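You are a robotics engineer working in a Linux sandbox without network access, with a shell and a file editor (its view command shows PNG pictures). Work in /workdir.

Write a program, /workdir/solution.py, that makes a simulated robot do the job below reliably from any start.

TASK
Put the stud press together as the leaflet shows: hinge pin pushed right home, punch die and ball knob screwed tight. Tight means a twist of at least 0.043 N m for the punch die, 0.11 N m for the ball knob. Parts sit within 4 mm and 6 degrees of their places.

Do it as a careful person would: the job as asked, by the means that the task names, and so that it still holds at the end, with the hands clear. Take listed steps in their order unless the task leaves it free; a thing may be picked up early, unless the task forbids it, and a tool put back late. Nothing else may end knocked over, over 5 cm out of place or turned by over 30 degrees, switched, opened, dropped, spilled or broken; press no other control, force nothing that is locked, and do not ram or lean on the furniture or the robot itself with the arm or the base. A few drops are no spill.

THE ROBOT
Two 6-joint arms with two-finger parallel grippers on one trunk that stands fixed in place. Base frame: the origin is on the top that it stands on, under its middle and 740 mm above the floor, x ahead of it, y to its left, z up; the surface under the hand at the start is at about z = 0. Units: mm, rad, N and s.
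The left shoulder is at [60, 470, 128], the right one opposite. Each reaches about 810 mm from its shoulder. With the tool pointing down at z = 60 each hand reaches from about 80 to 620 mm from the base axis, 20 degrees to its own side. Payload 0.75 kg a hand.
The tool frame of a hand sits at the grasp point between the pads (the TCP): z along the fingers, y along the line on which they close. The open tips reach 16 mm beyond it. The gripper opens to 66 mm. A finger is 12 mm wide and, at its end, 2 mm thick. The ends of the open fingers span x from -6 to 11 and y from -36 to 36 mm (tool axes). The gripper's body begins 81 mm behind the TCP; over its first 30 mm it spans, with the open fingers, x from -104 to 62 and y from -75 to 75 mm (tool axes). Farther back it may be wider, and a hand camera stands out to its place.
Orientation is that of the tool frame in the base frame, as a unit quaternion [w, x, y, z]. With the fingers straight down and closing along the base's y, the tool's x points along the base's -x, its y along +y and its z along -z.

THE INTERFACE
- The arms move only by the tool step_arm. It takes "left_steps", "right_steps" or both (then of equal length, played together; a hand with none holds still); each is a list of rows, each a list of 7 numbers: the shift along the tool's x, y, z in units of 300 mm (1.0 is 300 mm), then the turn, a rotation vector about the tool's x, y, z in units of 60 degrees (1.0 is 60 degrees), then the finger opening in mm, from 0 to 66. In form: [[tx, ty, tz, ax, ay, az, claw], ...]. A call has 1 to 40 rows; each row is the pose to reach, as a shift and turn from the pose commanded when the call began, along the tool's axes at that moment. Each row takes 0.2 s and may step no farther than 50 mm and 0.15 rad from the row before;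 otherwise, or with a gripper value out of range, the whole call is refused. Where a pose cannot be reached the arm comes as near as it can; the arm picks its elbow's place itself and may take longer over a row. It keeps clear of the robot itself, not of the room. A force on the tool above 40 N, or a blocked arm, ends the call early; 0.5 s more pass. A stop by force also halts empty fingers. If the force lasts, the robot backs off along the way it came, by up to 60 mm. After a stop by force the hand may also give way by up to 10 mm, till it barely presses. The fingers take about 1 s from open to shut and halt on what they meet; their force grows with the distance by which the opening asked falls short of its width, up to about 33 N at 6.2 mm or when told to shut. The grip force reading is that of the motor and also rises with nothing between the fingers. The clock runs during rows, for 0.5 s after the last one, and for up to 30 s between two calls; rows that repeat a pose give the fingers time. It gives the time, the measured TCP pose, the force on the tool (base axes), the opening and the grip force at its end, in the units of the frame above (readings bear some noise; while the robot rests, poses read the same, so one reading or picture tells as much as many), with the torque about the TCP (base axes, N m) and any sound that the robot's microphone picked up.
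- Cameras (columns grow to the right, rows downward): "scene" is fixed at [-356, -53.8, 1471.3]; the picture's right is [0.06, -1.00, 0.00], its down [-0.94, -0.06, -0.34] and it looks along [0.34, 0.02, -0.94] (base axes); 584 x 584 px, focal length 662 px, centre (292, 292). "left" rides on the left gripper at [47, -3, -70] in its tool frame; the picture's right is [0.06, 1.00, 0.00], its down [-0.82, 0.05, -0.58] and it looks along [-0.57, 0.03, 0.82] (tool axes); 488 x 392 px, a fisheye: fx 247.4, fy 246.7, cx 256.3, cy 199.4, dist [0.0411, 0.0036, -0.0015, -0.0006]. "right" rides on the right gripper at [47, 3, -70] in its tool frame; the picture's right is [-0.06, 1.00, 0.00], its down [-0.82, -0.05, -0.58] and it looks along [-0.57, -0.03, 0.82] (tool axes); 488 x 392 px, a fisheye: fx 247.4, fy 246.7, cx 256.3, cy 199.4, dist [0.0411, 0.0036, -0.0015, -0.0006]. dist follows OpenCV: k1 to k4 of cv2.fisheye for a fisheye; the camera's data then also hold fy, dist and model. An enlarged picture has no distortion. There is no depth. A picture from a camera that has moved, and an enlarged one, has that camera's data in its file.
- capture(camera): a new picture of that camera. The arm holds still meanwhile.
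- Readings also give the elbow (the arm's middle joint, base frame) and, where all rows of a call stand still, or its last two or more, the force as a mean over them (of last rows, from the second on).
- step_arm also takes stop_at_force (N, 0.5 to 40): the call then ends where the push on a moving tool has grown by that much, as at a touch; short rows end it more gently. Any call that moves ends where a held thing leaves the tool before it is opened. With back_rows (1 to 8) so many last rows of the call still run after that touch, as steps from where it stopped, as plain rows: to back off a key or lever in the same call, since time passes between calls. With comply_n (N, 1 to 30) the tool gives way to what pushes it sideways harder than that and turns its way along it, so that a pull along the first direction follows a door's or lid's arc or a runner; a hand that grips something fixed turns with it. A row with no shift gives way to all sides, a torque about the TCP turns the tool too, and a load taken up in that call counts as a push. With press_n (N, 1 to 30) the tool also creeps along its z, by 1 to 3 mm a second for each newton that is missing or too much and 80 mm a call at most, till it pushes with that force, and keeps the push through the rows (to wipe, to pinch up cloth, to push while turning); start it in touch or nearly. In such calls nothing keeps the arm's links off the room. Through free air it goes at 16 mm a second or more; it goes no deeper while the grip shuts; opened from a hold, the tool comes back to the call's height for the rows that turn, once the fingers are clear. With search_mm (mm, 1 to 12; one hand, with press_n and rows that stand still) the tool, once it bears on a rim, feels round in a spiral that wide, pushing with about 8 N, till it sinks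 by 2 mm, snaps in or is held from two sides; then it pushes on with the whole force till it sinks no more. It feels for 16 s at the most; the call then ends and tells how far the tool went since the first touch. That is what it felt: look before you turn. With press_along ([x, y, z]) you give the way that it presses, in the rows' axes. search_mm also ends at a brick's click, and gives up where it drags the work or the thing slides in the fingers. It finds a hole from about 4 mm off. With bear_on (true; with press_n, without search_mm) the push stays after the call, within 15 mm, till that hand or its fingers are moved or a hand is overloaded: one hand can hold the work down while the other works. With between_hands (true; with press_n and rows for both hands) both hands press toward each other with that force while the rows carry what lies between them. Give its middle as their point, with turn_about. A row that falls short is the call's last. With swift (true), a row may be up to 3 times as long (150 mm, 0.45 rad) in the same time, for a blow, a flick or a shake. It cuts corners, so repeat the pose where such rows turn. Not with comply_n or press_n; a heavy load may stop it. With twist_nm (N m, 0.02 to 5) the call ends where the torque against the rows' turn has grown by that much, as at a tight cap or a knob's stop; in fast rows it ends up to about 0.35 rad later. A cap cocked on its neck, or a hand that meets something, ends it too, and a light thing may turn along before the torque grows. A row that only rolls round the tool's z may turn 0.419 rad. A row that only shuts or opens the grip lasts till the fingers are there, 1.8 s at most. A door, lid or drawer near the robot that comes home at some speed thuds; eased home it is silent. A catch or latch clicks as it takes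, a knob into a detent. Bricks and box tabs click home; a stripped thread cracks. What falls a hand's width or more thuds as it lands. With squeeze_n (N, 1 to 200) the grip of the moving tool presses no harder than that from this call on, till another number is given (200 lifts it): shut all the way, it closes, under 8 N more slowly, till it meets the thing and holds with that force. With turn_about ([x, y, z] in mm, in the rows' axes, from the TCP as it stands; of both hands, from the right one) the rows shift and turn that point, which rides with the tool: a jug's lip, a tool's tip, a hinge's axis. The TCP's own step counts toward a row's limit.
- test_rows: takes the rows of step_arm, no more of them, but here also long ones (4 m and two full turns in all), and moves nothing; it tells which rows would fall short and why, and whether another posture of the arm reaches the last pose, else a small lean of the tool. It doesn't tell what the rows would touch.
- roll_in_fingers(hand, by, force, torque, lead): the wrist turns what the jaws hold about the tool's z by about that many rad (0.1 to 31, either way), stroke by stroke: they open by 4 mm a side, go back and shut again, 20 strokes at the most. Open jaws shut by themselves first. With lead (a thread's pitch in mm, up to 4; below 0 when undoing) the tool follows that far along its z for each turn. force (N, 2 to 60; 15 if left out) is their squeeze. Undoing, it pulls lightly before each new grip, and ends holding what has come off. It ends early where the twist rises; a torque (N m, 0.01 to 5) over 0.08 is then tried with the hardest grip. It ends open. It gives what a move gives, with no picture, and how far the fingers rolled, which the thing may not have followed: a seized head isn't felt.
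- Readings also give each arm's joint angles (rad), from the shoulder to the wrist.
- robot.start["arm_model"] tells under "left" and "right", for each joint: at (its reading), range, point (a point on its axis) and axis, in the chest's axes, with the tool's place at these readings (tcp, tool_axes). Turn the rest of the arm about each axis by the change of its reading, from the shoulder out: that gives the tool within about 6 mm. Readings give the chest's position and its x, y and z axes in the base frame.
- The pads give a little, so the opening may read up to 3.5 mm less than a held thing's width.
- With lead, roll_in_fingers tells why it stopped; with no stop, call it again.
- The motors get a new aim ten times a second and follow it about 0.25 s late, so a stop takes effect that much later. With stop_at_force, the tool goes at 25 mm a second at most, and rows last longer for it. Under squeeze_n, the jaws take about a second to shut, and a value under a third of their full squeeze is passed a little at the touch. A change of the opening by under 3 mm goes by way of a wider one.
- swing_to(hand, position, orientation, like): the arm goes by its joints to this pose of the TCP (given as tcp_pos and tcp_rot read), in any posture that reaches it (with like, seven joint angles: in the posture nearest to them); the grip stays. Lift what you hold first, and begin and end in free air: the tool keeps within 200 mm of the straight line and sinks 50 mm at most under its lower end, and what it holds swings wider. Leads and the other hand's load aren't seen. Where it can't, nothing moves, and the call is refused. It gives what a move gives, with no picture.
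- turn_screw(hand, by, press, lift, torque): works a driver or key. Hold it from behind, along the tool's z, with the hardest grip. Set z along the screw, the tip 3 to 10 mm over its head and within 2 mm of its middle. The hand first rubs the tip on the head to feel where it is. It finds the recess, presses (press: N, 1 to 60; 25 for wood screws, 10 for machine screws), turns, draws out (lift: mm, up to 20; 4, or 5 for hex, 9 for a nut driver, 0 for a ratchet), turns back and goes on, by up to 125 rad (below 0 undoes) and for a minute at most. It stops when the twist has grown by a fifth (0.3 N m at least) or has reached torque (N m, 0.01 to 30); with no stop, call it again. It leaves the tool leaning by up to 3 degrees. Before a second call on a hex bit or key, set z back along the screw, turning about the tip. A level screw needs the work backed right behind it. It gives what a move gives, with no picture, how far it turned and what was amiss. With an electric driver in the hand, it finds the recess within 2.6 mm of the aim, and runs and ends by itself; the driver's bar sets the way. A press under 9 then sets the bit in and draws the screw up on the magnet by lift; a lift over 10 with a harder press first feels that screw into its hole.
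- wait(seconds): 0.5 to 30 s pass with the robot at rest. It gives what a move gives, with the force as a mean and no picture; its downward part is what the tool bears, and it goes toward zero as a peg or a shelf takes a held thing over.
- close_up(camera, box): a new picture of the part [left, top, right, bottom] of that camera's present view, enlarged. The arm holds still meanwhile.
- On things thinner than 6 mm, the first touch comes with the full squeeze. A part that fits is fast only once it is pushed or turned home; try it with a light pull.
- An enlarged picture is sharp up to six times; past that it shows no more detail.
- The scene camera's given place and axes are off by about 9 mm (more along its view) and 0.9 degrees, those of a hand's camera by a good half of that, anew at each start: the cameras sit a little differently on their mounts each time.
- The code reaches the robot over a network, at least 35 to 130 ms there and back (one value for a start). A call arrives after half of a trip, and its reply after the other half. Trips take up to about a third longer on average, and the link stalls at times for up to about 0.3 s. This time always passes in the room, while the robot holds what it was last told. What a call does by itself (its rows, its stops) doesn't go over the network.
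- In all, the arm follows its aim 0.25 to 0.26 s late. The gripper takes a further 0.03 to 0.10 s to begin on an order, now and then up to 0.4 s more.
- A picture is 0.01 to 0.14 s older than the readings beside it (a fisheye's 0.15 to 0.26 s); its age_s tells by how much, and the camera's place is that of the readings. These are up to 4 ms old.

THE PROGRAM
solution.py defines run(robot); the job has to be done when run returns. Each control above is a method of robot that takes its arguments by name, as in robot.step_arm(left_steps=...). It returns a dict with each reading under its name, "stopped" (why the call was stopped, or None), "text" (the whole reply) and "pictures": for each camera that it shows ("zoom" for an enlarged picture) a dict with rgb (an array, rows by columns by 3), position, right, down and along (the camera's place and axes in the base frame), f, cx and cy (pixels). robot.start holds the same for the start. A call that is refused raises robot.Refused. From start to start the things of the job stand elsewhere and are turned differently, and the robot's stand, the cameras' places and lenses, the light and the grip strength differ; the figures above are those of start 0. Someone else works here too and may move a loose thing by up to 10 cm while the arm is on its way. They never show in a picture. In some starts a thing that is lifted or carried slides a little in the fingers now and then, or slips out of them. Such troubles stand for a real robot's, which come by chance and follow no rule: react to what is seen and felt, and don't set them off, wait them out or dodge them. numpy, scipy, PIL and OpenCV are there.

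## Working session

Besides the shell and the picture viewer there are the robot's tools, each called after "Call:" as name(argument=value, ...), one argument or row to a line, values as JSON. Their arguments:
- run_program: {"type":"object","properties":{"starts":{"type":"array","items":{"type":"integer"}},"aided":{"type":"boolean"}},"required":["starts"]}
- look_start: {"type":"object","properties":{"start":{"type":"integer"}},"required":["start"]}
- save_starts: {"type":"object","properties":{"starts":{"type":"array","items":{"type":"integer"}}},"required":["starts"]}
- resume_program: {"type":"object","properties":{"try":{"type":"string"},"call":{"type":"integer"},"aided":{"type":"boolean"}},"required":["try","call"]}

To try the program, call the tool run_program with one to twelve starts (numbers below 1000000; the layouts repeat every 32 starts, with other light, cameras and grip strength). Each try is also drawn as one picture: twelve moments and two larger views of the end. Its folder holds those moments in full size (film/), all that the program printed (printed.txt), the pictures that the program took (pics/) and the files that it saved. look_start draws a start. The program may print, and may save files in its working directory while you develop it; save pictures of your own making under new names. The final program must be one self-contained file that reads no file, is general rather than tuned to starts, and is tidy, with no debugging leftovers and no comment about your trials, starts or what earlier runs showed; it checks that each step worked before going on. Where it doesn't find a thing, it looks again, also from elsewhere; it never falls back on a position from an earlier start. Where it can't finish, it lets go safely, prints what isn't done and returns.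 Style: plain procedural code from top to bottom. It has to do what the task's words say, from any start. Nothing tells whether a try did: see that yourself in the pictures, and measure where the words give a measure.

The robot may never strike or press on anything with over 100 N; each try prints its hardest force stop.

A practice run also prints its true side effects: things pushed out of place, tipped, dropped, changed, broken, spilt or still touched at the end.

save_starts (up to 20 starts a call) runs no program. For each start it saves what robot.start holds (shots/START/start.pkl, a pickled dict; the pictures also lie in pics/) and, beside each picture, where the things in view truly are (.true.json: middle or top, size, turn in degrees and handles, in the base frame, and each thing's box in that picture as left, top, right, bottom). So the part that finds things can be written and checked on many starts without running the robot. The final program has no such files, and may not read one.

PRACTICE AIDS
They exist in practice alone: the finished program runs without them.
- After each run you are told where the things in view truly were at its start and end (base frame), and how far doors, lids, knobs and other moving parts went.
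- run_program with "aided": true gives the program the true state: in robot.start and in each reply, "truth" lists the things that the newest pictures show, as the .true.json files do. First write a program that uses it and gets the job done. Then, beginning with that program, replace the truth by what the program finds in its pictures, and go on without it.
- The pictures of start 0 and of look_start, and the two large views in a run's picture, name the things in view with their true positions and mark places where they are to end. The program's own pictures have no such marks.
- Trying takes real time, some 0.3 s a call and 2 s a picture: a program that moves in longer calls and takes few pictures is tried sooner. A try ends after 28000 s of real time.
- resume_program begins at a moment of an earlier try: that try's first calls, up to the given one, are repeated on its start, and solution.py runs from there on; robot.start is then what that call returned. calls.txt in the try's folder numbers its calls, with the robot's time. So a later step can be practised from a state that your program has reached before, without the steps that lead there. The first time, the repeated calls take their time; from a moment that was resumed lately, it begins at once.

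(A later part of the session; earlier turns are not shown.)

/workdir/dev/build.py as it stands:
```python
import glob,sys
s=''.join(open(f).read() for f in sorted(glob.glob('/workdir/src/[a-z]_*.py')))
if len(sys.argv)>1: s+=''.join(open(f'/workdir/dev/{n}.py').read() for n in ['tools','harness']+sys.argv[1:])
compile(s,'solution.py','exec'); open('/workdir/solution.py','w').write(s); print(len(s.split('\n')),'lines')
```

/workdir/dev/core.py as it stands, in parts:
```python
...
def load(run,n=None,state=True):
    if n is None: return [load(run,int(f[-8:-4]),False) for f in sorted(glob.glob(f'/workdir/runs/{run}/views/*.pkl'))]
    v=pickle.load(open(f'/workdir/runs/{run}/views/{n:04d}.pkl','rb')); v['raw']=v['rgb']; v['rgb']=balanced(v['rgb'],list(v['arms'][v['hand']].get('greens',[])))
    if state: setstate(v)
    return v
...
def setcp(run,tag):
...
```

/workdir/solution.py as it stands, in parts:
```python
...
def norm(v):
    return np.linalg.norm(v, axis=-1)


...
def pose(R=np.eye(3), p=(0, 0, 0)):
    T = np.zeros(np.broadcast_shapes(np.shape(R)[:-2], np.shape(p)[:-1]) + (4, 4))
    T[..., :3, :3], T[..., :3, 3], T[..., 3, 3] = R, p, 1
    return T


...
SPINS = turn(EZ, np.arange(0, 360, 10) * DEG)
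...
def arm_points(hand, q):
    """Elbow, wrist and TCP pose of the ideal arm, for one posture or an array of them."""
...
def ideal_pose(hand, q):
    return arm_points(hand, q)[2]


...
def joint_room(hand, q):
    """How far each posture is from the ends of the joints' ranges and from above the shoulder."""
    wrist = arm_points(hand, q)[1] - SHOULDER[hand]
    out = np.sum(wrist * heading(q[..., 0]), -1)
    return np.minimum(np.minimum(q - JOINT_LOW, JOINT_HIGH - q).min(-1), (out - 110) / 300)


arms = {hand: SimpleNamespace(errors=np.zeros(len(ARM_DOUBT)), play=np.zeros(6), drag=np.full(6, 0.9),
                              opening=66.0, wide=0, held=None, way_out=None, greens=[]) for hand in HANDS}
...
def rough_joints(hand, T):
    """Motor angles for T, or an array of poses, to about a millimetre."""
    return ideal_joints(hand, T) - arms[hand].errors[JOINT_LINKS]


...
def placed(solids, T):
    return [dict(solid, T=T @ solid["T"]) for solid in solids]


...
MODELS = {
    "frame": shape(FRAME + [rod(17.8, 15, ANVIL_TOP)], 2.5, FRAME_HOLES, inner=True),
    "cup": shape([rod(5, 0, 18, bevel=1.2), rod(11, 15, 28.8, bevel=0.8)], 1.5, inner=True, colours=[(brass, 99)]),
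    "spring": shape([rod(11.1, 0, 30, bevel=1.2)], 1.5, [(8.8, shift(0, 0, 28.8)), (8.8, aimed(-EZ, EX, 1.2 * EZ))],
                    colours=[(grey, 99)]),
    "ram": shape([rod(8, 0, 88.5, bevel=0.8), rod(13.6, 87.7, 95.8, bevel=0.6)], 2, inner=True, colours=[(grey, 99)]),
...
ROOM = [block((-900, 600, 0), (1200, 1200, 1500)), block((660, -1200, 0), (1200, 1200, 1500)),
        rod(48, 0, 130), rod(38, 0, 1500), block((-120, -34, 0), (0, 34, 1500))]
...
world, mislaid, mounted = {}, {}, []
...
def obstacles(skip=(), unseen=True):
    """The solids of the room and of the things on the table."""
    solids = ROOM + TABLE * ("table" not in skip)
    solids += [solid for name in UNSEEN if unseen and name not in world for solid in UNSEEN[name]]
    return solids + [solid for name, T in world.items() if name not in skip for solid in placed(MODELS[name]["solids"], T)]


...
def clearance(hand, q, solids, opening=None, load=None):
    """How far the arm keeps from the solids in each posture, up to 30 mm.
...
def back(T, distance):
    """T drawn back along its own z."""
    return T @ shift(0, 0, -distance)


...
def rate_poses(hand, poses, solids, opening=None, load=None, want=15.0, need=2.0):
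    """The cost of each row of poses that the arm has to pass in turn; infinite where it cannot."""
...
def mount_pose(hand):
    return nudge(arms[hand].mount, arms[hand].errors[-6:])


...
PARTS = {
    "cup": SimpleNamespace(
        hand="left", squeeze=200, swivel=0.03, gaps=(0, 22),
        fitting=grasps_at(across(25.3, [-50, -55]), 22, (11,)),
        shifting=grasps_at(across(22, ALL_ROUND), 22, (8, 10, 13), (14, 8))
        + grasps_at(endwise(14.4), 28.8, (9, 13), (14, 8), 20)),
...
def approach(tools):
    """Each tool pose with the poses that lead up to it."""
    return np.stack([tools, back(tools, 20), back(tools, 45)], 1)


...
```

```bash
cd /workdir && python3 dev/build.py >/dev/null; cmp solution.py final_058.py.txt; grep -n "choose_grasp\|look_closely" runs/059_start330/log.txt | cut -c1-200; cat > /tmp/a.py <<'E'
exec(open('/workdir/dev/core.py').read())
setcp('059_start330','frame')
d=json.load(open('/workdir/runs/058_start330/pics/105_zoom.json')); print(list(d))
a=arms['left']
C=pose(np.stack([d['right'],d['down'],d['along']],1),d['position'])
# zoom axes differ from the camera's: aim the grasp by position only
best=[]
for g in PARTS['cup'].fitting:
    tools=world['cup']@SPINS@g.pose
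    for T in tools:
        q=rough_joints('left',back(T,45)); cam=(ideal_pose('left',q)@a.mount)[:3,3]
        best.append((norm(cam-C[:3,3]),T,g))
best.sort(key=lambda x:x[0])
for dist,T,g in best[:2]:
    print(round(dist,1),T.round(2),'cost',rate_poses('left',approach(T[None]),obstacles(['cup']),g.opening,want=8,need=.5))
    for b in (45,35,25,15,8,0):
        q=rough_joints('left',back(T,b))
        print(b,q.round(2),'room',joint_room('left',q).round(2),'cam',(back(T,b)@mount_pose('left'))[:3,3].round(),{n:round(float(clearance('left',q,placed(MODELS[n]['solids'],world[n]),g.opening)[0]),1) for n in ('ram','punch','spring','die tray','frame')},'room',clearance('left',q,ROOM,g.opening).round(1),'elbow/wrist',[p.round() for p in arm_points('left',q)[:2]])
print(world['ram'][:3,3],mount_pose('left').round(2))
print([round(x,1) for x in rate_poses('left',approach(world['cup']@SPINS@PARTS['cup'].fitting[0].pose),obstacles(['cup']),36,want=8,need=.5)])
E
python3 /tmp/a.py
```

```text
57:[94 273s]  look_closely ['cup', True, [[151.4, 249.6, 44.9], 'z', [0.0, 0.0, 1.0], '', 'TRUE [150.0, 245.0, 46.0] in frame [-222.9, 152.3, 46.0] yaw -90.0 tilt 0']]
59:[94 273s]  choose_grasp ['cup', 25.5, [0.0, 36, 'tool z', [0.7, 0.4, -0.6]]]
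['position', 'right', 'down', 'along', 'f', 'cx', 'cy', 'age_s']
2.7 [[ -0.55  -0.51   0.66 144.24]
 [ -0.33   0.86   0.39 246.02]
 [ -0.77   0.    -0.64  63.13]
 [  0.     0.     0.     1.  ]] cost [19.26]
45 [-1.78  0.14  2.14  0.47  1.55 -2.55] room 0.4 cam [ 48. 180.  98.] {'ram': 3.4, 'punch': 30.0, 'spring': 27.2, 'die tray': 30.0, 'frame': 30.0} room [30.] elbow/wrist [array([ 39., 372., 417.]), array([ -8., 149., 222.])]
35 [-1.76  0.14  2.17  0.48  1.52 -2.55] room 0.4 cam [ 55. 184.  92.] {'ram': -1.1, 'punch': 30.0, 'spring': 23.7, 'die tray': 23.9, 'frame': 30.0} room [30.] elbow/wrist [array([ 41., 371., 417.]), array([ -1., 153., 216.])]
25 [-1.74  0.14  2.19  0.49  1.49 -2.56] room 0.39 cam [ 61. 188.  86.] {'ram': -1.1, 'punch': 30.0, 'spring': 20.6, 'die tray': 17.5, 'frame': 30.0} room [30.] elbow/wrist [array([ 43., 370., 417.]), array([  5., 157., 209.])]
15 [-1.73  0.14  2.22  0.51  1.46 -2.57] room 0.38 cam [ 68. 192.  79.] {'ram': 3.1, 'punch': 30.0, 'spring': 17.2, 'die tray': 11.1, 'frame': 30.0} room [30.] elbow/wrist [array([ 44., 369., 416.]), array([ 12., 161., 203.])]
8 [-1.71  0.15  2.24  0.52  1.44 -2.57] room 0.38 cam [ 72. 194.  75.] {'ram': 7.0, 'punch': 30.0, 'spring': 15.1, 'die tray': 6.6, 'frame': 30.0} room [30.] elbow/wrist [array([ 45., 368., 416.]), array([ 16., 164., 198.])]
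0 [-1.7   0.15  2.26  0.53  1.41 -2.58] room 0.37 cam [ 78. 197.  69.] {'ram': 12.6, 'punch': 30.0, 'spring': 12.7, 'die tray': 1.5, 'frame': 30.0} room [30.] elbow/wrist [array([ 47., 367., 416.]), array([ 21., 167., 193.])]
13.5 [[ -0.49  -0.51   0.7  143.74]
 [ -0.29   0.86   0.42 245.72]
 [ -0.82   0.    -0.57  62.37]
 [  0.     0.     0.     1.  ]] cost [inf]
45 [-1.81  0.2   2.12  0.5   1.6  -2.59] room 0.36 cam [ 45. 178.  87.] {'ram': -3.1, 'punch': 30.0, 'spring': 26.8, 'die tray': 27.1, 'frame': 30.0} room [30.] elbow/wrist [array([ 32., 354., 410.]), array([-19., 142., 205.])]
35 [-1.79  0.2   2.15  0.51  1.57 -2.6 ] room 0.35 cam [ 52. 182.  82.] {'ram': -4.3, 'punch': 30.0, 'spring': 23.6, 'die tray': 21.4, 'frame': 30.0} room [30.] elbow/wrist [array([ 34., 354., 410.]), array([-12., 146., 199.])]
25 [-1.77  0.2   2.17  0.52  1.54 -2.6 ] room 0.35 cam [ 59. 186.  76.] {'ram': -2.2, 'punch': 30.0, 'spring': 20.5, 'die tray': 15.7, 'frame': 30.0} room [30.] elbow/wrist [array([ 36., 353., 410.]), array([ -5., 150., 193.])]
15 [-1.75  0.2   2.2   0.53  1.51 -2.61] room 0.34 cam [ 66. 191.  70.] {'ram': 3.6, 'punch': 30.0, 'spring': 17.4, 'die tray': 9.9, 'frame': 30.0} room [30.] elbow/wrist [array([ 38., 353., 410.]), array([  2., 155., 187.])]
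8 [-1.74  0.21  2.22  0.54  1.49 -2.62] room 0.33 cam [ 71. 194.  66.] {'ram': 8.8, 'punch': 30.0, 'spring': 15.1, 'die tray': 5.9, 'frame': 30.0} room [30.] elbow/wrist [array([ 40., 352., 409.]), array([  6., 158., 183.])]
0 [-1.73  0.21  2.24  0.56  1.47 -2.62] room 0.33 cam [ 77. 197.  62.] {'ram': 9.6, 'punch': 30.0, 'spring': 12.5, 'die tray': 1.3, 'frame': 30.0} room [30.] elbow/wrist [array([ 41., 351., 409.]), array([ 12., 161., 179.])]
[ 43.38 159.04  -0.85] [[  0.06  -0.81  -0.58  47.95]
 [  1.     0.05   0.03  -7.74]
 [  0.    -0.58   0.82 -66.9 ]
 [  0.     0.     0.     1.  ]]
[np.float64(16.0), np.float64(16.0), np.float64(16.0), np.float64(19.3), np.float64(inf), np.float64(inf), np.float64(inf), np.float64(inf), np.float64(23.1), np.float64(inf), np.float64(inf), np.float64(inf), np.float64(inf), np.float64(inf), np.float64(27.1), np.float64(22.8), np.float64(19.8), np.float64(17.8), np.float64(16.7), np.float64(16.1), np.float64(16.1), np.float64(16.1), np.float64(16.1), np.float64(16.1), np.float64(17.0), np.float64(19.6), np.float64(24.9), np.float64(inf), np.float64(inf), np.float64(inf), np.float64(inf), np.float64(inf), np.float64(inf), np.float64(21.1), np.float64(17.7), np.float64(16.2)]
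```

View /workdir/runs/058_start330/film/04_259s.png

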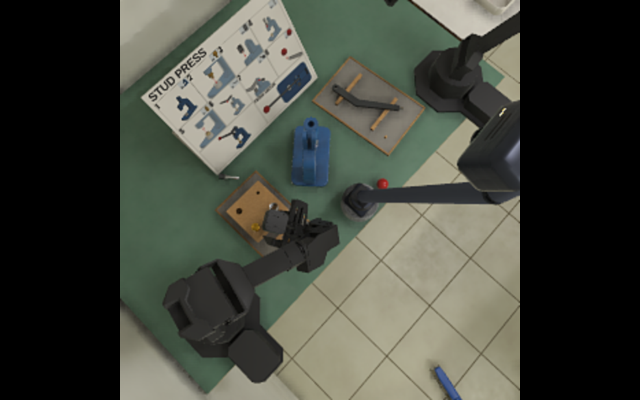

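```bash
cd /workdir; cmp solution.py final_058.py.txt && echo same; wc -l solution.py; python3 -m py_compile solution.py && echo compiles; grep -n -i -E "truth|open\(|pickle|\.json|imwrite|\.save\(|trial|start [0-9]|debug|TODO" solution.py | head -20; ls
```

```text
same
2933 solution.py
compiles
__pycache__
dev
final_055.py.txt
final_058.py.txt
pics
runs
shots
solution.py
src
src_047
src_049
src_050
src_051
src_052
src_053
src_054
src_055
src_056
src_057
src_058
start0
```

```bash
cd /workdir; ls src dev; grep -n "def approach" -A60 src/i_hold.py | head -150
```

```text
dev:
all.py
build.py
chaos.py
core.py
ed.py
ends.sh
harness.py
last.sh
lib0.py
mc.py
mont.py
mv.py
names.py
old
pins.pkl
pintrial.py
plot.py
regauge.py
res.py
rolls.py
sh.sh
shares.py
short.py
stat.py
stiff.py
strokes.py
tools.py
tv.py
vw.py

src:
a_math.py
b_arm.py
c_shape.py
d_image.py
e_things.py
f_motion.py
g_sight.py
h_search.py
i_hold.py
j_frame.py
k_fetch.py
l_steps.py
94:def approach(tools):
95-    """Each tool pose with the poses that lead up to it."""
96-    return np.stack([tools, back(tools, 20), back(tools, 45)], 1)
97-
98-
99-def sunk_by(name, T):
100-    """How deep a part at T seems to lie in what is under it, up to 4 mm."""
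101-    edges, rises = MODELS[name]["edges"], np.arange(0, 4.5, 0.5)
102-    edges = edges[np.abs(edges[:, 3:6] @ T[2, :3]) < 0.7]
103-    edges = edges[np.argsort(apply(T, edges[:, :3])[:, 2] - edges[:, 12])[:len(edges) // 2]]
104-    edges = edges[::len(edges) // 60 + 1]
105-    gaps = distance_to(obstacles([name], False), apply(moved(T, z=rises), edges[:, :3]).reshape(-1, 3), 20)
106-    return rises[np.argmin(np.sum(gaps.reshape(len(rises), -1) < edges[:, 12] - 0.2, 1))]
107-
108-
109-# The tool poses in which the fingers have shut on nothing.
110-misses = []
111-
112-
113-def rate_grasp(hand, name, T, grasp, skip=(), need=0.5):
114-    """The cost of taking a part at T in this way, and the best tool pose for it.
115-
116-    Where a part seems sunk into what it lies on, the hand will seem so too.
117-    """
118-    tools = T @ spins_of(name) @ grasp.pose
119-    ways = approach(moved(tools, z=sunk_by(name, T)))
120-    cost = rate_poses(hand, ways, obstacles([name, *skip]), grasp.opening, want=8, need=need)
121-    for miss in misses:
122-        apart = offset(miss, tools)
123-        cost += 25 * ramp(norm(apart[:, :3]), 30, 15) * ramp(norm(apart[:, 3:]), 45 * DEG, 10 * DEG)
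124-    return cost.min() + grasp.price, tools[cost.argmin()]
125-
126-
127-def rate_place(hand, name, grip, width, gaps):
128-    """For each spin of a part held so: the tool poses at those gaps from its place, and their cost."""
129-    tools = place_of(name) @ spins_of(name)[:, None] @ drawn_back(name, np.array(gaps)) @ inv(grip)
130-    inside = {"ram": "spring", "punch": "ram", "knob": "lever"}.get(name)
131-    return tools, rate_poses(hand, tools, surroundings(hand, [name, inside]), width + 8, want=9, need=-2)
132-
133-
134-def wrong_face(name, grasp):
135-    """Tells whether a grasp has the lever from the face that the pin has to come from."""
136-    return name == "lever" and grasp.pose[2, 2] > 0
137-
138-
139-def choose_grasp(name, T):
140-    """The best way to take a part at T so that it can be put in its place: cost, tool pose and grasp."""
141-    part, best = PARTS[name], (np.inf, None, None)
142-    for grasp in sorted(part.fitting, key=lambda grasp: grasp.price):
143-        cost, tool = rate_grasp(part.hand, name, T, grasp) if grasp.price < best[0] else (np.inf, None)
144-        if cost < best[0] and not wrong_face(name, grasp):
145-            cost += rate_place(part.hand, name, grasp.grip, grasp.width, part.gaps)[1].min()
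146-        if cost < best[0]:
147-            best = cost, tool, grasp
148-    return best
149-
150-
151-def reach_in(hand, tool):
152-    """Brings the open fingers from just before a tool pose to it."""
153-    slide(hand, back(tool, 8), 10)
154-    settle(hand, back(tool, 8), 1.2, 3)
```

```bash
cd /workdir; grep -n "def reach_in" -A70 src/*.py | head -200
```

```text
src/i_hold.py:151:def reach_in(hand, tool):
src/i_hold.py-152-    """Brings the open fingers from just before a tool pose to it."""
src/i_hold.py-153-    slide(hand, back(tool, 8), 10)
src/i_hold.py-154-    settle(hand, back(tool, 8), 1.2, 3)
src/i_hold.py-155-    slide(hand, tool, 4)
src/i_hold.py-156-    settle(hand, tool, 1.0, 3)
src/i_hold.py-157-
src/i_hold.py-158-
src/i_hold.py-159-def last_look(hand, name, tool, opening):
src/i_hold.py-160-    """Stops just before a tool pose at a part, and corrects it by where the hand's own camera sees the part."""
src/i_hold.py-161-    model, T = MODELS[name], world[name]
src/i_hold.py-162-    travel(hand, back(tool, 45), opening=opening)
src/i_hold.py-163-    settle(hand, back(tool, 45), 2.5, 2)
src/i_hold.py-164-    view = zoom(hand, apply(T, model["middle"]), model["radius"] + 12)
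src/i_hold.py-165-    shifts = grid(7, 1, facing(camera_pose(view), T[:3, 3]))
src/i_hold.py-166-    seen, share = home_in(name, [view], [T], shifts, np.diag([2.5, 2.5, 1.2, 0.004, 0.004, 0.03]) ** 2, slack=0.3)
src/i_hold.py-167-    if share < (0.3 if name in mounted else 0.45):
src/i_hold.py-168-        raise Setback(f"the {name} is not where it was")
src/i_hold.py-169-    return seen @ inv(T) @ tool, seen
src/i_hold.py-170-
src/i_hold.py-171-
src/i_hold.py-172-def take(hand, name, tool, grasp):
src/i_hold.py-173-    """Takes a part at about this tool pose."""
src/i_hold.py-174-    tool, world[name] = last_look(hand, name, tool, grasp.opening)
src/i_hold.py-175-    close_on(hand, name, tool, grasp)
src/i_hold.py-176-
src/i_hold.py-177-
src/i_hold.py-178-def close_on(hand, name, tool, grasp):
src/i_hold.py-179-    """Reaches in from just before a tool pose and closes the fingers on a part."""
src/i_hold.py-180-    arm = arms[hand]
src/i_hold.py-181-    arm.way_out, arm.wide = back(tool, 45), grasp.opening
src/i_hold.py-182-    reach_in(hand, tool)
src/i_hold.py-183-    miss = offset(np.eye(4), inv(tool_pose(hand)) @ tool)
src/i_hold.py-184-    drive(hand, [], 0, rest=1, squeeze_n=PARTS[name].squeeze)
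src/i_hold.py-185-    if not -6 < arm.gap - grasp.width < 2.5:
src/i_hold.py-186-        misses.append(tool)
src/i_hold.py-187-        raise Setback(f"the fingers missed the {name}")
src/i_hold.py-188-    arm.origin = world.pop(name)
src/i_hold.py-189-    arm.grip = arm.sure_grip = nudge(np.eye(4), miss * (1, 0, 1, 0, 1, 0)) @ grasp.grip
src/i_hold.py-190-    arm.held, arm.width, arm.way_out = name, arm.gap, None
src/i_hold.py-191-
src/i_hold.py-192-
src/i_hold.py-193-def held_pose(hand):
src/i_hold.py-194-    return tool_pose(hand) @ arms[hand].grip
src/i_hold.py-195-
src/i_hold.py-196-
src/i_hold.py-197-def open_up(hand):
src/i_hold.py-198-    """Takes the strain off the arm and opens the fingers."""
src/i_hold.py-199-    arm = arms[hand]
src/i_hold.py-200-    relax(hand)
src/i_hold.py-201-    if arm.held:
src/i_hold.py-202-        world[arm.held], arm.held = held_pose(hand), None
src/i_hold.py-203-    arm.way_out = back(tool_pose(hand), 40)
src/i_hold.py-204-    set_fingers(hand, arm.wide)
src/i_hold.py-205-
src/i_hold.py-206-
src/i_hold.py-207-def withdraw(hand):
src/i_hold.py-208-    """Goes back to where the hand was last in free air."""
src/i_hold.py-209-    arm = arms[hand]
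src/i_hold.py-210-    way_out, arm.way_out = arm.way_out, None
src/i_hold.py-211-    if way_out is not None:
src/i_hold.py-212-        slide(hand, way_out, 4 if arm.held else 8)
src/i_hold.py-213-
src/i_hold.py-214-
src/i_hold.py-215-def let_go(hand):
src/i_hold.py-216-    open_up(hand)
src/i_hold.py-217-    withdraw(hand)
src/i_hold.py-218-
src/i_hold.py-219-
src/i_hold.py-220-def anchored(views, name, askew=0.003):
src/i_hold.py-221-    """The cameras' poses as the edges of a known thing in the views tell them, and how far off each may be."""
```

```bash
cd /workdir; grep -n "approach(" src/*.py; grep -n "def rate_poses" -A32 src/*.py; grep -n "def slide" -A32 src/f_motion.py; grep -n "def settle" -A30 src/*.py; grep -n "def drive" -A60 src/b_arm.py src/f_motion.py
```

```text
src/i_hold.py:94:def approach(tools):
src/i_hold.py:119:    ways = approach(moved(tools, z=sunk_by(name, T)))
src/j_frame.py:86:        costs[hand] = rate_poses(hand, approach(tools), surroundings(hand), 56, want=8, need=0.5)
src/j_frame.py:87:        costs[hand] += rate_poses(hand, approach(moved(tools, *way)), surroundings(hand, ["frame"]), 56, need=3)
src/k_fetch.py:207:    costs = np.array([rate_poses(taker, approach(poses @ grasp.pose), obstacles(), grasp.opening) for grasp in grasps])
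src/l_steps.py:278:    cost = rate_poses(turner, approach(leaning), surroundings(turner, ["ram"]), 40, want=8, need=0.5)
src/f_motion.py:256:def rate_poses(hand, poses, solids, opening=None, load=None, want=15.0, need=2.0):
src/f_motion.py-257-    """The cost of each row of poses that the arm has to pass in turn; infinite where it cannot."""
src/f_motion.py-258-    q = rough_joints(hand, poses)
src/f_motion.py-259-    cost = posture_cost(hand, q).max(1)
src/f_motion.py-260-    cost[np.abs(np.diff(q, axis=1)).max((1, 2), initial=0) > 1.5] = np.inf
src/f_motion.py-261-    cost[back(poses, HAND_LENGTH)[..., 2, 3].min(1) < 70] = np.inf
src/f_motion.py-262-    gap = np.full(len(q), 30.0)
src/f_motion.py-263-    for k in range(q.shape[1]):
src/f_motion.py-264-        i = np.flatnonzero(np.isfinite(cost) & (gap > need))
src/f_motion.py-265-        if len(i):
src/f_motion.py-266-            gap[i] = np.minimum(gap[i], clearance(hand, q[i, k], solids, opening, load))
src/f_motion.py-267-    return np.where(gap > need, cost + 20 * ramp(gap, want, need) ** 2, np.inf)
src/f_motion.py-268-
src/f_motion.py-269-
src/f_motion.py-270-def circle(hand, tool, axis, radius):
src/f_motion.py-271-    """Leads the tool once round a small circle about the axis, and back to its middle."""
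src/f_motion.py-272-    spokes = (aimed(axis, (0.3, 0.5, 0.7)) @ SPINS[::3])[:, :3, 0]
src/f_motion.py-273-    path = [exact_joints(hand, moved(tool, *radius * spoke)) for spoke in [*spokes, spokes[0], np.zeros(3)]]
src/f_motion.py-274-    drive(hand, path, lean=True)
src/f_motion.py-275-
src/f_motion.py-276-
src/f_motion.py-277-def park(hand):
src/f_motion.py-278-    side = np.sign(SHOULDER[hand][1])
src/f_motion.py-279-    spot_ = aimed(-EZ, -heading(-0.5 * side), (270, 360 * side, 300))
src/f_motion.py-280-    if norm((spot_ - tool_pose(hand))[:3, 3]) > 25:
src/f_motion.py-281-        travel(hand, spot_)
src/f_motion.py-282-
src/f_motion.py-283-
src/f_motion.py-284-def park_both():
src/f_motion.py-285-    for hand in HANDS:
src/f_motion.py-286-        park(hand)
src/f_motion.py-287-
src/f_motion.py-288-
193:def slide(hand, target, step=10.0, lean=False, pivot=np.eye(4), **options):
194-    """Goes straight to a pose, by so many mm a row."""
195-    start = tool_pose(hand, arms[hand].goal if lean else None)
196-    return drive(hand, line(hand, start, target, step, pivot), lean=lean, **options)
197-
198-
199-def settle(hand, target, within=0.8, tries=6, weights=(1, 1, 1), pivot=np.eye(4)):
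200-    """Corrects the arm until a point of the tool rests at the target, leaving alone the joints that are right.
201-
202-    From how far a joint falls short where it turns back, its friction is learnt.
203-    """
204-    arm = arms[hand]
205-    aim = exact_joints(hand, target)
206-    for left in range(tries, -1, -1):
207-        reached, rates = chain_pose(hand, arm.q, arm.errors)
208-        miss = offset(reached @ pivot, target @ pivot)
209-        there = norm(miss[:3] * weights) < within and norm(miss[3:]) < 0.012 * max(within, 1)
210-        if there or not left:
211-            return there
212-        if norm(miss[:3]) > 6 or norm(miss[3:]) > 0.025 * max(within, 1):
213-            slide(hand, target, 4, pivot=pivot)
214-            continue
215-        rates = carry(reached[:3, :3] @ pivot[:3, 3]) @ rates[:, JOINT_LINKS] * np.append(weights, [60] * 3)[:, None]
216-        moving = np.abs(aim - arm.q) * norm(rates.T) > np.array([2.0, 2.0, 1.6, 0, 0, 0]) * within
217-        step = np.zeros(6)
218-        step[moving] = np.linalg.lstsq(rates[:, moving], rates @ (aim - arm.q), rcond=0.05)[0]
219-        step[np.abs(step) * norm(rates.T) < 0.3 * within] = 0
220-        drive(hand, np.linspace(arm.q, arm.q + np.clip(step, -0.06, 0.06), 3)[1:])
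221-        short = np.clip((arm.goal - arm.q) / give(hand, arm.q)[1], -1, 1)
222-        arm.drag = np.clip(arm.drag * (1 + 0.12 * arm.swing * short), 0.5, 1.4)
223-
224-
225-def set_fingers(hand, opening, lean=False, **options):
src/f_motion.py:199:def settle(hand, target, within=0.8, tries=6, weights=(1, 1, 1), pivot=np.eye(4)):
src/f_motion.py-200-    """Corrects the arm until a point of the tool rests at the target, leaving alone the joints that are right.
src/f_motion.py-201-
src/f_motion.py-202-    From how far a joint falls short where it turns back, its friction is learnt.
src/f_motion.py-203-    """
src/f_motion.py-204-    arm = arms[hand]
src/f_motion.py-205-    aim = exact_joints(hand, target)
src/f_motion.py-206-    for left in range(tries, -1, -1):
src/f_motion.py-207-        reached, rates = chain_pose(hand, arm.q, arm.errors)
src/f_motion.py-208-        miss = offset(reached @ pivot, target @ pivot)
src/f_motion.py-209-        there = norm(miss[:3] * weights) < within and norm(miss[3:]) < 0.012 * max(within, 1)
src/f_motion.py-210-        if there or not left:
src/f_motion.py-211-            return there
src/f_motion.py-212-        if norm(miss[:3]) > 6 or norm(miss[3:]) > 0.025 * max(within, 1):
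src/f_motion.py-213-            slide(hand, target, 4, pivot=pivot)
src/f_motion.py-214-            continue
src/f_motion.py-215-        rates = carry(reached[:3, :3] @ pivot[:3, 3]) @ rates[:, JOINT_LINKS] * np.append(weights, [60] * 3)[:, None]
src/f_motion.py-216-        moving = np.abs(aim - arm.q) * norm(rates.T) > np.array([2.0, 2.0, 1.6, 0, 0, 0]) * within
src/f_motion.py-217-        step = np.zeros(6)
src/f_motion.py-218-        step[moving] = np.linalg.lstsq(rates[:, moving], rates @ (aim - arm.q), rcond=0.05)[0]
src/f_motion.py-219-        step[np.abs(step) * norm(rates.T) < 0.3 * within] = 0
src/f_motion.py-220-        drive(hand, np.linspace(arm.q, arm.q + np.clip(step, -0.06, 0.06), 3)[1:])
src/f_motion.py-221-        short = np.clip((arm.goal - arm.q) / give(hand, arm.q)[1], -1, 1)
src/f_motion.py-222-        arm.drag = np.clip(arm.drag * (1 + 0.12 * arm.swing * short), 0.5, 1.4)
src/f_motion.py-223-
src/f_motion.py-224-
src/f_motion.py-225-def set_fingers(hand, opening, lean=False, **options):
src/f_motion.py-226-    return drive(hand, [], opening, rest=2, lean=lean, **options)
src/f_motion.py-227-
src/f_motion.py-228-
src/f_motion.py-229-def roll(hand, angle, step=0.4, **options):
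src/f_motion.py:59:def drive(hand, path, opening=None, rest=0, lean=False, **options):
src/f_motion.py-60-    """Leads the motors through the postures of `path`, one a row, making up for each joint's sag and friction.
src/f_motion.py-61-
src/f_motion.py-62-    The path counts from where the arm stands; with `lean`, from where it was last sent,
src/f_motion.py-63-    so that a push on something stays on.
src/f_motion.py-64-    """
src/f_motion.py-65-    arm = arms[hand]
src/f_motion.py-66-    arm.opening = float(np.clip(arm.opening if opening is None else opening, 0, 66))
src/f_motion.py-67-    if not lean:
src/f_motion.py-68-        arm.play = np.clip(arm.play + 0.6 * (arm.goal - arm.q) / give(hand, arm.q)[1], -1, 1)
src/f_motion.py-69-        arm.goal = arm.q
src/f_motion.py-70-    aims, play, path = [motor_aim(hand, arm.goal, arm.play)], arm.play, list(path) or [arm.goal if lean else arm.q]
src/f_motion.py-71-    for q in path + path[-1:] * rest:
src/f_motion.py-72-        play, arm.goal = np.clip(play + (q - arm.goal) / 5e-4, -1, 1), q
src/f_motion.py-73-        aim = motor_aim(hand, q, play)
src/f_motion.py-74-        step = offset(ideal_pose(hand, aims[-1]), ideal_pose(hand, aim))
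src/f_motion.py-75-        aims += list(np.linspace(aims[-1], aim, int(max(norm(step[:3]) / 46, norm(step[3:]) / 0.138)) + 2)[1:])
src/f_motion.py-76-    arm.play, arm.swing, poses = play, play - arm.play, ideal_pose(hand, np.array(aims))
src/f_motion.py-77-    for first in range(0, len(poses) - 1, 40):
src/f_motion.py-78-        reply = send(hand, rows_between(poses[first], poses[first + 1:first + 41], arm.opening), **options)
src/f_motion.py-79-        if reply["stopped"]:
src/f_motion.py-80-            break
src/f_motion.py-81-    return reply
src/f_motion.py-82-
src/f_motion.py-83-
src/f_motion.py-84-def relax(hand):
src/f_motion.py-85-    """Takes the strain off the arm without moving it: each motor aims at the middle of its friction."""
src/f_motion.py-86-    arm = arms[hand]
src/f_motion.py-87-    poses = ideal_pose(hand, np.linspace(motor_aim(hand, arm.goal, arm.play), motor_aim(hand, arm.q, 0), 3))
src/f_motion.py-88-    arm.goal, arm.play = arm.q, np.zeros(6)
src/f_motion.py-89-    send(hand, rows_between(poses[0], poses[1:], arm.opening))
src/f_motion.py-90-
src/f_motion.py-91-
src/f_motion.py-92-def pushing(hand, T, force, point):
src/f_motion.py-93-    """The posture to aim at, so that the soft arm has its tool at T and pushes with this force (N) at this point."""
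src/f_motion.py-94-    q = exact_joints(hand, T)
src/f_motion.py-95-    rates = carry(point - T[:3, 3]) @ chain_pose(hand, q, arms[hand].errors)[1][:, JOINT_LINKS]
src/f_motion.py-96-    return q + force @ rates[:3] / 1000 / STIFFNESS
src/f_motion.py-97-
src/f_motion.py-98-
src/f_motion.py-99-def load_of(hand):
src/f_motion.py-100-    return (arms[hand].held, arms[hand].grip) if arms[hand].held else None
src/f_motion.py-101-
src/f_motion.py-102-
src/f_motion.py-103-def paced(hand, corners, solids):
src/f_motion.py-104-    """Rows along straight lines in joint space that start and end gently and pass the solids slowly."""
src/f_motion.py-105-    fine = np.vstack([corners[:1]] + [np.linspace(a, b, 41)[1:] for a, b in zip(corners, corners[1:])])
src/f_motion.py-106-    poses = ideal_pose(hand, fine)
src/f_motion.py-107-    steps = offset(poses[:-1], poses[1:])
src/f_motion.py-108-    cost = np.max([norm(steps[:, :3]) / 38, norm(steps[:, 3:]) / 0.115, np.abs(np.diff(fine, axis=0)).max(1) / 0.17], 0)
src/f_motion.py-109-    cost *= 1 + 2 * ramp(clearance(hand, fine[1:], solids, load=load_of(hand)), 30, 12)
src/f_motion.py-110-    done = np.append(0, np.cumsum(cost + 1e-9))
src/f_motion.py-111-    count = int(done[-1] + 2.2)
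src/f_motion.py-112-    speed = np.minimum(np.minimum(np.arange(count) + 1, count - np.arange(count)) / 2.5, 1)
src/f_motion.py-113-    marks = np.cumsum(speed) / speed.sum() * done[-1]
src/f_motion.py-114-    return np.stack([np.interp(marks, done, column) for column in fine.T], 1)
src/f_motion.py-115-
src/f_motion.py-116-
src/f_motion.py-117-def side_step(hand, q):
src/f_motion.py-118-    """A random posture near q, mostly higher up or drawn back."""
src/f_motion.py-119-    dice, T = link.dice, ideal_pose(hand, q)
```

```bash
cd /workdir; ls runs | tail -30; d=$(ls -d runs/058*330* 2>/dev/null | head -1); echo $d; cat $d/printed.txt; grep -n -i -E "stop|force" $d/calls.txt | head -30
```

```text
056_start246
056_start247
056_start248
056_start249
056_start30
057_start224
057_start230
057_start247
057_start263
057_start270
057_start277
057_start282
057_start285
057_start286
057_start287
057_start289
057_start46
058_start321
058_start323
058_start324
058_start328
058_start330
058_start332
058_start335
058_start336
058_start338
058_start340
058_start345
058_start347
059_start330
runs/058_start330
Setback: the fingers missed the cup
Setback: the pin slipped out of the left hand
The stud press is put together.
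```

```bash
cd /workdir; grep -n "def send" -A45 src/*.py; grep -n -E "reach_in\(|close_on\(" src/*.py; head -c 600 runs/058_start330/calls.txt; awk 'NR>=95 && NR<=150' runs/058_start330/calls.txt | cut -c1-160; sed -n 1,40p src/l_steps.py; grep -n "def run" -B50 -A40 src/l_steps.py
```

```text
src/f_motion.py:21:def send(hand, rows, **options):
src/f_motion.py-22-    """Moves one arm, and makes sure that both hands still have what they held."""
src/f_motion.py-23-    reply, mover = take_readings(link.robot.step_arm(**{hand + "_steps": rows}, **options)), arms[hand]
src/f_motion.py-24-    if reply["stopped"]:
src/f_motion.py-25-        mover.goal, mover.play = mover.q, np.zeros(6)
src/f_motion.py-26-    for side, arm in arms.items():
src/f_motion.py-27-        told = side == hand and "left the tool" in (reply["stopped"] or "")
src/f_motion.py-28-        if arm.held and (told or arm.gap < arm.width - 5):
src/f_motion.py-29-            name, arm.held = arm.held, None
src/f_motion.py-30-            mover.goal = mover.goal if reply["stopped"] else mover.q
src/f_motion.py-31-            mislaid[name] = tool_pose(side) @ arm.grip
src/f_motion.py-32-            raise Setback(f"the {name} slipped out of the {side} hand")
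src/f_motion.py-33-    return reply
src/f_motion.py-34-
src/f_motion.py-35-
src/f_motion.py-36-def give(hand, q):
src/f_motion.py-37-    """How far each joint sags under the arm's weight, and half the width of the band in which friction holds it."""
src/f_motion.py-38-    elbow, wrist, T = arm_points(hand, q)
src/f_motion.py-39-    fore, tool = unit(wrist - elbow), T[:3, 2]
src/f_motion.py-40-    wrist_loads = -np.cross([fore, unit(np.cross(fore, tool)), tool], 6.4 * tool - 1.6 * T[:3, 0])[:, 2]
src/f_motion.py-41-    elbow, wrist, tip = (np.array([elbow, wrist, T[:3, 3]]) - SHOULDER[hand]) @ heading(q[0]) / 1000
src/f_motion.py-42-    upper, lower = 0.7 * elbow + 1.2 * wrist + 0.5 * tip, 1.2 * wrist + 0.5 * tip - 1.7 * elbow
src/f_motion.py-43-    sag = np.array([0, 24 * upper, 20 * lower, *wrist_loads])
src/f_motion.py-44-    band = np.array([5.0, 3.0 + 10 * abs(upper), 4.8 + 6 * abs(lower), 3.0, 2.6, 5.0])
src/f_motion.py-45-    return sag / 1000, band * arms[hand].drag / 1000
src/f_motion.py-46-
src/f_motion.py-47-
src/f_motion.py-48-def motor_aim(hand, q, play):
src/f_motion.py-49-    """What the motors must be told, to stand at q with their friction taken up by so much."""
src/f_motion.py-50-    sag, band = give(hand, q)
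src/f_motion.py-51-    return q - sag + play * band
src/f_motion.py-52-
src/f_motion.py-53-
src/f_motion.py-54-def rows_between(start, poses, opening):
src/f_motion.py-55-    steps = inv(start) @ poses
src/f_motion.py-56-    return np.column_stack([steps[:, :3, 3] / 300, rotvec(steps) / (60 * DEG), [opening] * len(steps)]).tolist()
src/f_motion.py-57-
src/f_motion.py-58-
src/f_motion.py-59-def drive(hand, path, opening=None, rest=0, lean=False, **options):
src/f_motion.py-60-    """Leads the motors through the postures of `path`, one a row, making up for each joint's sag and friction.
src/f_motion.py-61-
src/f_motion.py-62-    The path counts from where the arm stands; with `lean`, from where it was last sent,
src/f_motion.py-63-    so that a push on something stays on.
src/f_motion.py-64-    """
src/f_motion.py-65-    arm = arms[hand]
src/f_motion.py-66-    arm.opening = float(np.clip(arm.opening if opening is None else opening, 0, 66))
src/i_hold.py:151:def reach_in(hand, tool):
src/i_hold.py:175:    close_on(hand, name, tool, grasp)
src/i_hold.py:178:def close_on(hand, name, tool, grasp):
src/i_hold.py:182:    reach_in(hand, tool)
src/j_frame.py:93:    reach_in(hand, tool)
src/k_fetch.py:217:        close_on(taker, "lever", tool, grasp)
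src/l_steps.py:292:    reach_in(turner, moved(tool, z=2))
src/l_steps.py:433:    reach_in(hand, tool)
1 3.0 s step_arm
2 6.5 s step_arm
3 6.5 s capture
4 15.0 s step_arm
5 15.1 s capture
6 18.4 s step_arm
7 18.5 s capture
8 25.9 s step_arm
9 25.9 s capture
10 34.9 s step_arm
11 41.9 s step_arm
12 41.9 s capture
13 46.4 s step_arm
14 46.5 s capture
15 50.7 s step_arm
16 50.7 s capture
17 53.4 s step_arm
18 56.5 s step_arm
19 56.5 s capture
20 63.5 s step_arm
21 63.6 s capture
22 72.4 s step_arm
23 73.5 s step_arm
24 73.6 s capture
25 81.1 s step_arm
26 81.2 s capture
27 88.2 s step_arm
28 88.3 s capture
29 95.2 s step_arm
30 95.3 s capture
31 101.8 s step_arm
32 104.9 s step_arm
33 104.9 s capt95 287.9 s step_arm
96 287.9 s capture
97 293.0 s step_arm
98 293.1 s capture
99 296.5 s step_arm
100 301.3 s step_arm
101 301.4 s capture
102 305.7 s step_arm
103 308.4 s step_arm
104 308.4 s close_up
105 311.7 s step_arm
106 311.8 s close_up
107 320.0 s step_arm
108 320.0 s close_up
109 321.6 s step_arm
110 322.7 s step_arm
111 323.9 s step_arm
112 325.9 s step_arm
113 330.2 s step_arm
114 333.8 s step_arm
115 333.8 s close_up
116 333.9 s close_up
117 335.9 s step_arm
118 336.9 s step_arm
119 338.0 s step_arm
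120 339.0 s step_arm
121 340.0 s step_arm
122 341.6 s step_arm
123 342.9 s step_arm
124 343.9 s step_arm
125 344.8 s step_arm
126 346.2 s step_arm
127 347.8 s step_arm
128 350.9 s step_arm
129 352.7 s step_arm
130 352.8 s close_up
131 356.4 s step_arm
132 356.5 s close_up
133 359.6 s step_arm
134 359.7 s close_up
135 363.0 s step_arm
136 363.1 s close_up
137 368.9 s step_arm
138 369.0 s close_up
139 370.5 s step_arm
140 371.6 s step_arm
141 372.5 s step_arm
142 373.5 s step_arm
143 374.7 s step_arm
144 376.7 s step_arm
145 385.6 s step_arm
146 386.8 s step_arm
147 390.9 s step_arm
148 391.0 s close_up
149 391.1 s close_up
150 393.5 s step_arm


# ---------------------------------------------------------------- putting the parts in

# Where a tip is tried, in turn, round the spot at which the hole seems to be: along the fingers, and across them.
DITHER = [(0, 0), (0, 0), (1, 0), (-1, 0), (0, 0.7), (0, -0.7), (2, 0), (-2, 0), (1, 1), (-1, -1), (1, -1), (-1, 1)]
PIN_DITHER = [(0, 0), (2, 0), (-2, 0), (0, 0), (3.6, 0), (-3.6, 0), (1, 1), (-1, -1), (1, -1), (-1, 1),
              (2.6, 1), (-2.6, -1), (2.6, -1), (-2.6, 1), (0, 0)]

# At what height on the ram's axis a part is watched going in, and from how many degrees above.
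WATCHES = {"cup": (ANVIL_TOP, (5, 35)), "spring": (HEAD_TOP, (35, 55)), "ram": (HEAD_TOP + 30, (28, 48)),
           "punch": (92, (5, 35))}

# The sides, in the frame's axes, from which the knob is watched onto its stud.
KNOB_SIDES = unit([(-0.2, 0.95, 0.25), (-0.5, 0.1, 0.85)])


def tool_for(hand, place, gap=0.0):
    """The tool pose that has the held round part at its place, drawn back along its axis by the gap."""
    T = aimed(place[:3, 2], held_pose(hand)[:3, 0], place[:3, 3])
    return T @ shift(0, 0, gap) @ inv(arms[hand].grip)


def gap_left(hand):
    """How far the held part still has to go."""
    return off_place(arms[hand].held, held_pose(hand))[1]


def check_slide(hand, gap):
    """Makes sure that the held part, meant to hang at this gap, has not slid down between the fingers."""
    arm = arms[hand]
    grips = arm.grip, arm.sure_grip
    gauge(hand, [zoom(hand, held_pose(hand)[:3, 3] - 20 * EZ, 42)])
    if gap_left(hand) > gap + 7.5 or arm.gap < arm.width - 1.8:
        raise Setback(f"the {arm.held} has slid in the fingers")
    arm.grip, arm.sure_grip = grips


def bring(hand, gap, run_up=0):
    """Carries the held part to a gap before its place, spun so that the hand has room for the rest of the way.
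295-    start = moved(tool, z=2) @ turn(EZ, -2.6 - arms[turner].q[5])
296-    screw_home(turner, start, squeeze=200, twist=0.12, within=5.5, plenty=30)
297-    withdraw(turner)
298-    let_go(hand)
299-    park(turner)
300-    refind_frame(hand, world["frame"])
301-    confirm("punch", 1.2)
302-
303-
304-def watch_lever(side, elevations):
305-    """A picture from the left hand, from this side, of the held lever's eye and of the hinge."""
306-    hinge = apply(world["frame"], HINGE)
307-    if side is not None:
308-        points = apply(world["frame"], HINGE + [[0, 0, 15], [0, 0, 25], [20, 0, 25], [-14, 0, 8]])
309-        go_and_see("left", points, (140, 200), elevations, ["lever"], side=world["frame"][:3, :3] @ side)
310-    return zoom("left", [hinge + 10 * EZ, apply(held_pose("right"), (85, 0, 0))], 30)
311-
312-
313-def slot_lever(hand, place):
314-    """Gets the held lever's eye down between the cheeks, dipping it by a turn of the wrist."""
315-    arm = arms[hand]
316-    bring(hand, 50)
317-    slide(hand, moved(place, z=28) @ inv(arm.grip), 8)
318-    settle(hand, moved(place, z=27) @ inv(arm.grip), 1.5, 3, pivot=arm.grip)
319-    for count, aside in enumerate((0, 0, 0.4, 0, -0.4, 0.8, 0, -0.8, 1.2, 0, -1.2, 0.4)):
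320-        sides = [(None, None)] if count % 3 else [(EY, (5, 35)), ((-0.8, 0, 0.6), (20, 60))]
321-        gauge(hand, [watch_lever(*side) for side in sides])
322-        above = moved(place @ shift(0, 0, aside), z=27) @ inv(arm.grip)
323-        settle(hand, above, 0.3, 6, 0.15 + 0.85 * np.abs(place[:3, 2]), arm.grip)
324-        tool = tool_pose(hand)
325-        dip = -12.5 / np.cross(tool[:3, 2], (held_pose(hand) - tool)[:3, 3])[2]
326-        roll(hand, dip, 0.03)
327-        if held_pose(hand)[2, 3] < place[2, 3] + 18.5 and abs(arm.torque @ tool[:3, 2]) < 0.3:
328-            slide(hand, moved(place, z=1) @ inv(arm.grip), 2, pivot=arm.grip)
329-            if gap_left(hand) < 6:
330-                return
331-            slide(hand, above, 3, lean=True, pivot=arm.grip)
332-        else:
333-            roll(hand, -dip, 0.05)
334-    raise Setback("the lever does not go between the cheeks")
335-
336-
337-def work_pin_in(hand):
338-    """Pushes the held pin on, too lightly to tip the frame, and twists it to and fro so that it does not bind."""
339-    place, beat, goal = place_of("pin"), np.arange(1, 33), arms[hand].goal
340-    twists = place @ turn(EZ, 0.14 * np.sin(beat * np.pi / 4)) @ inv(place)
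341-    aims = [pushing(hand, tool, -4 * place[:3, 2], tool[:3, 3]) for tool in twists @ tool_for(hand, place, gap_left(hand) - 2)]
342-    drive(hand, goal + (aims - goal) * np.minimum(beat / 4, 1)[:, None], lean=True)
343-
344-
345:def run_pin_through(holder, pinner, place):
346-    """Works the pin through the lever's eye and the far cheek. Where it stalls, the eye is led round in a circle."""
347-    for radius in (1.5, 1.5, 1.5, 2.5, 2.5, 3.5, 3.5, 4.5, 2.5, 2.5):
348-        gap = gap_left(pinner)
349-        if gap > 5:
350-            work_pin_in(pinner)
351-        if off_place("pin", held_pose(pinner))[0] > 7.5:
352-            raise Setback("the pin has missed its hole")
353-        if gap < 12:
354-            return
355-        if gap_left(pinner) > gap - 2:
356-            circle(holder, place @ inv(arms[holder].grip), place[:3, 2], radius)
357-    raise Setback("the pin does not go through the lever")
358-
359-
360-def fit_lever():
361-    """One hand holds the lever between the cheeks; the other runs the hinge pin through them."""
362-    locate("pin")
363-    pin_tool, pin_grasp = stage("pin")
364-    holder, pinner = fetch("lever"), PARTS["pin"].hand
365-    place, hinge = place_of("lever") @ turn(EZ, 2 * DEG), apply(world["frame"], HINGE)
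366-    slot_lever(holder, place)
367-    take(pinner, "pin", pin_tool, pin_grasp)
368-    lift(pinner)
369-    for side in (EY, None, None):
370-        gauge(holder, [watch_lever(side, (0, 25))])
371-        miss = norm((held_pose(holder) - place)[:3, 3] @ place[:3, :2])
372-        settle(holder, place @ inv(arms[holder].grip), 0.6, 5, pivot=arms[holder].grip)
373-        if miss < 1.5:
374-            break
375-    bring(pinner, 55)
376-    thread_in(pinner, 38.6, [9], (hinge + np.outer([-8, 78], place_of("pin")[:3, 2]), 20))
377-    run_pin_through(holder, pinner, place)
378-    let_go(pinner)
379-    let_go(holder)
380-    confirm("lever")
381-
382-
383-def fit_pin():
384-    """Pushes the hinge pin right home with the shut fingertips."""
385-    hand, place = PARTS["pin"].hand, place_of("pin")
--
514-    if "leaflet" not in world:
515-        park("right")
516-        find_frame("left")
517-        for hand in HANDS:
518-            study_frame(hand, 6)
519-            park(hand)
520-        find_leaflet()
521-    for hand, (names, centre) in SIDES.items():
522-        names = [name for name in names if name not in world and (name not in mislaid or "tray" in name)]
523-        if names:
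524-            seek(hand, names, np.array(centre))
525-
526-
527-def assemble():
528-    """Does whatever is left of the job."""
529-    look_round()
530-    if not mounted:
531-        set_frame()
532-    for name, step in STEPS.items():
533-        if name not in mounted:
534-            locate(name)
535-            if name in ("punch", "pin", "knob") or not in_place(name):
536-                step()
537-            mounted.append(name)
538-            note_frame(world["frame"])
539-    last_touches()
540-
541-
542-def finish(robot):
543-    """Works at the job until it is done, taking it up anew after each setback."""
544-    troubles = (Setback, robot.Refused, ValueError, LookupError)
545-    for attempt in range(16):
546-        try:
547-            if attempt:
548-                clear_hands()
549-                if "leaflet" in world:
550-                    refind_frame("left", world["frame"])
551-            assemble()
552-            clear_hands()
553-            print("The stud press is put together.")
554-            return
555-        except troubles as trouble:
556-            print("Setback:", trouble)
557-    try:
558-        clear_hands()
559-    except troubles as trouble:
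560-        print("Setback:", trouble)
561-    print("Not done:", ", ".join(name for name in STEPS if name not in mounted) or "the last checks")
562-
563-
564:def run(robot):
565-    link.robot = robot
566-    take_readings(robot.start)
567-    for hand in HANDS:
568-        as_view(hand, robot.start["pictures"][hand])
569-    finish(robot)
```

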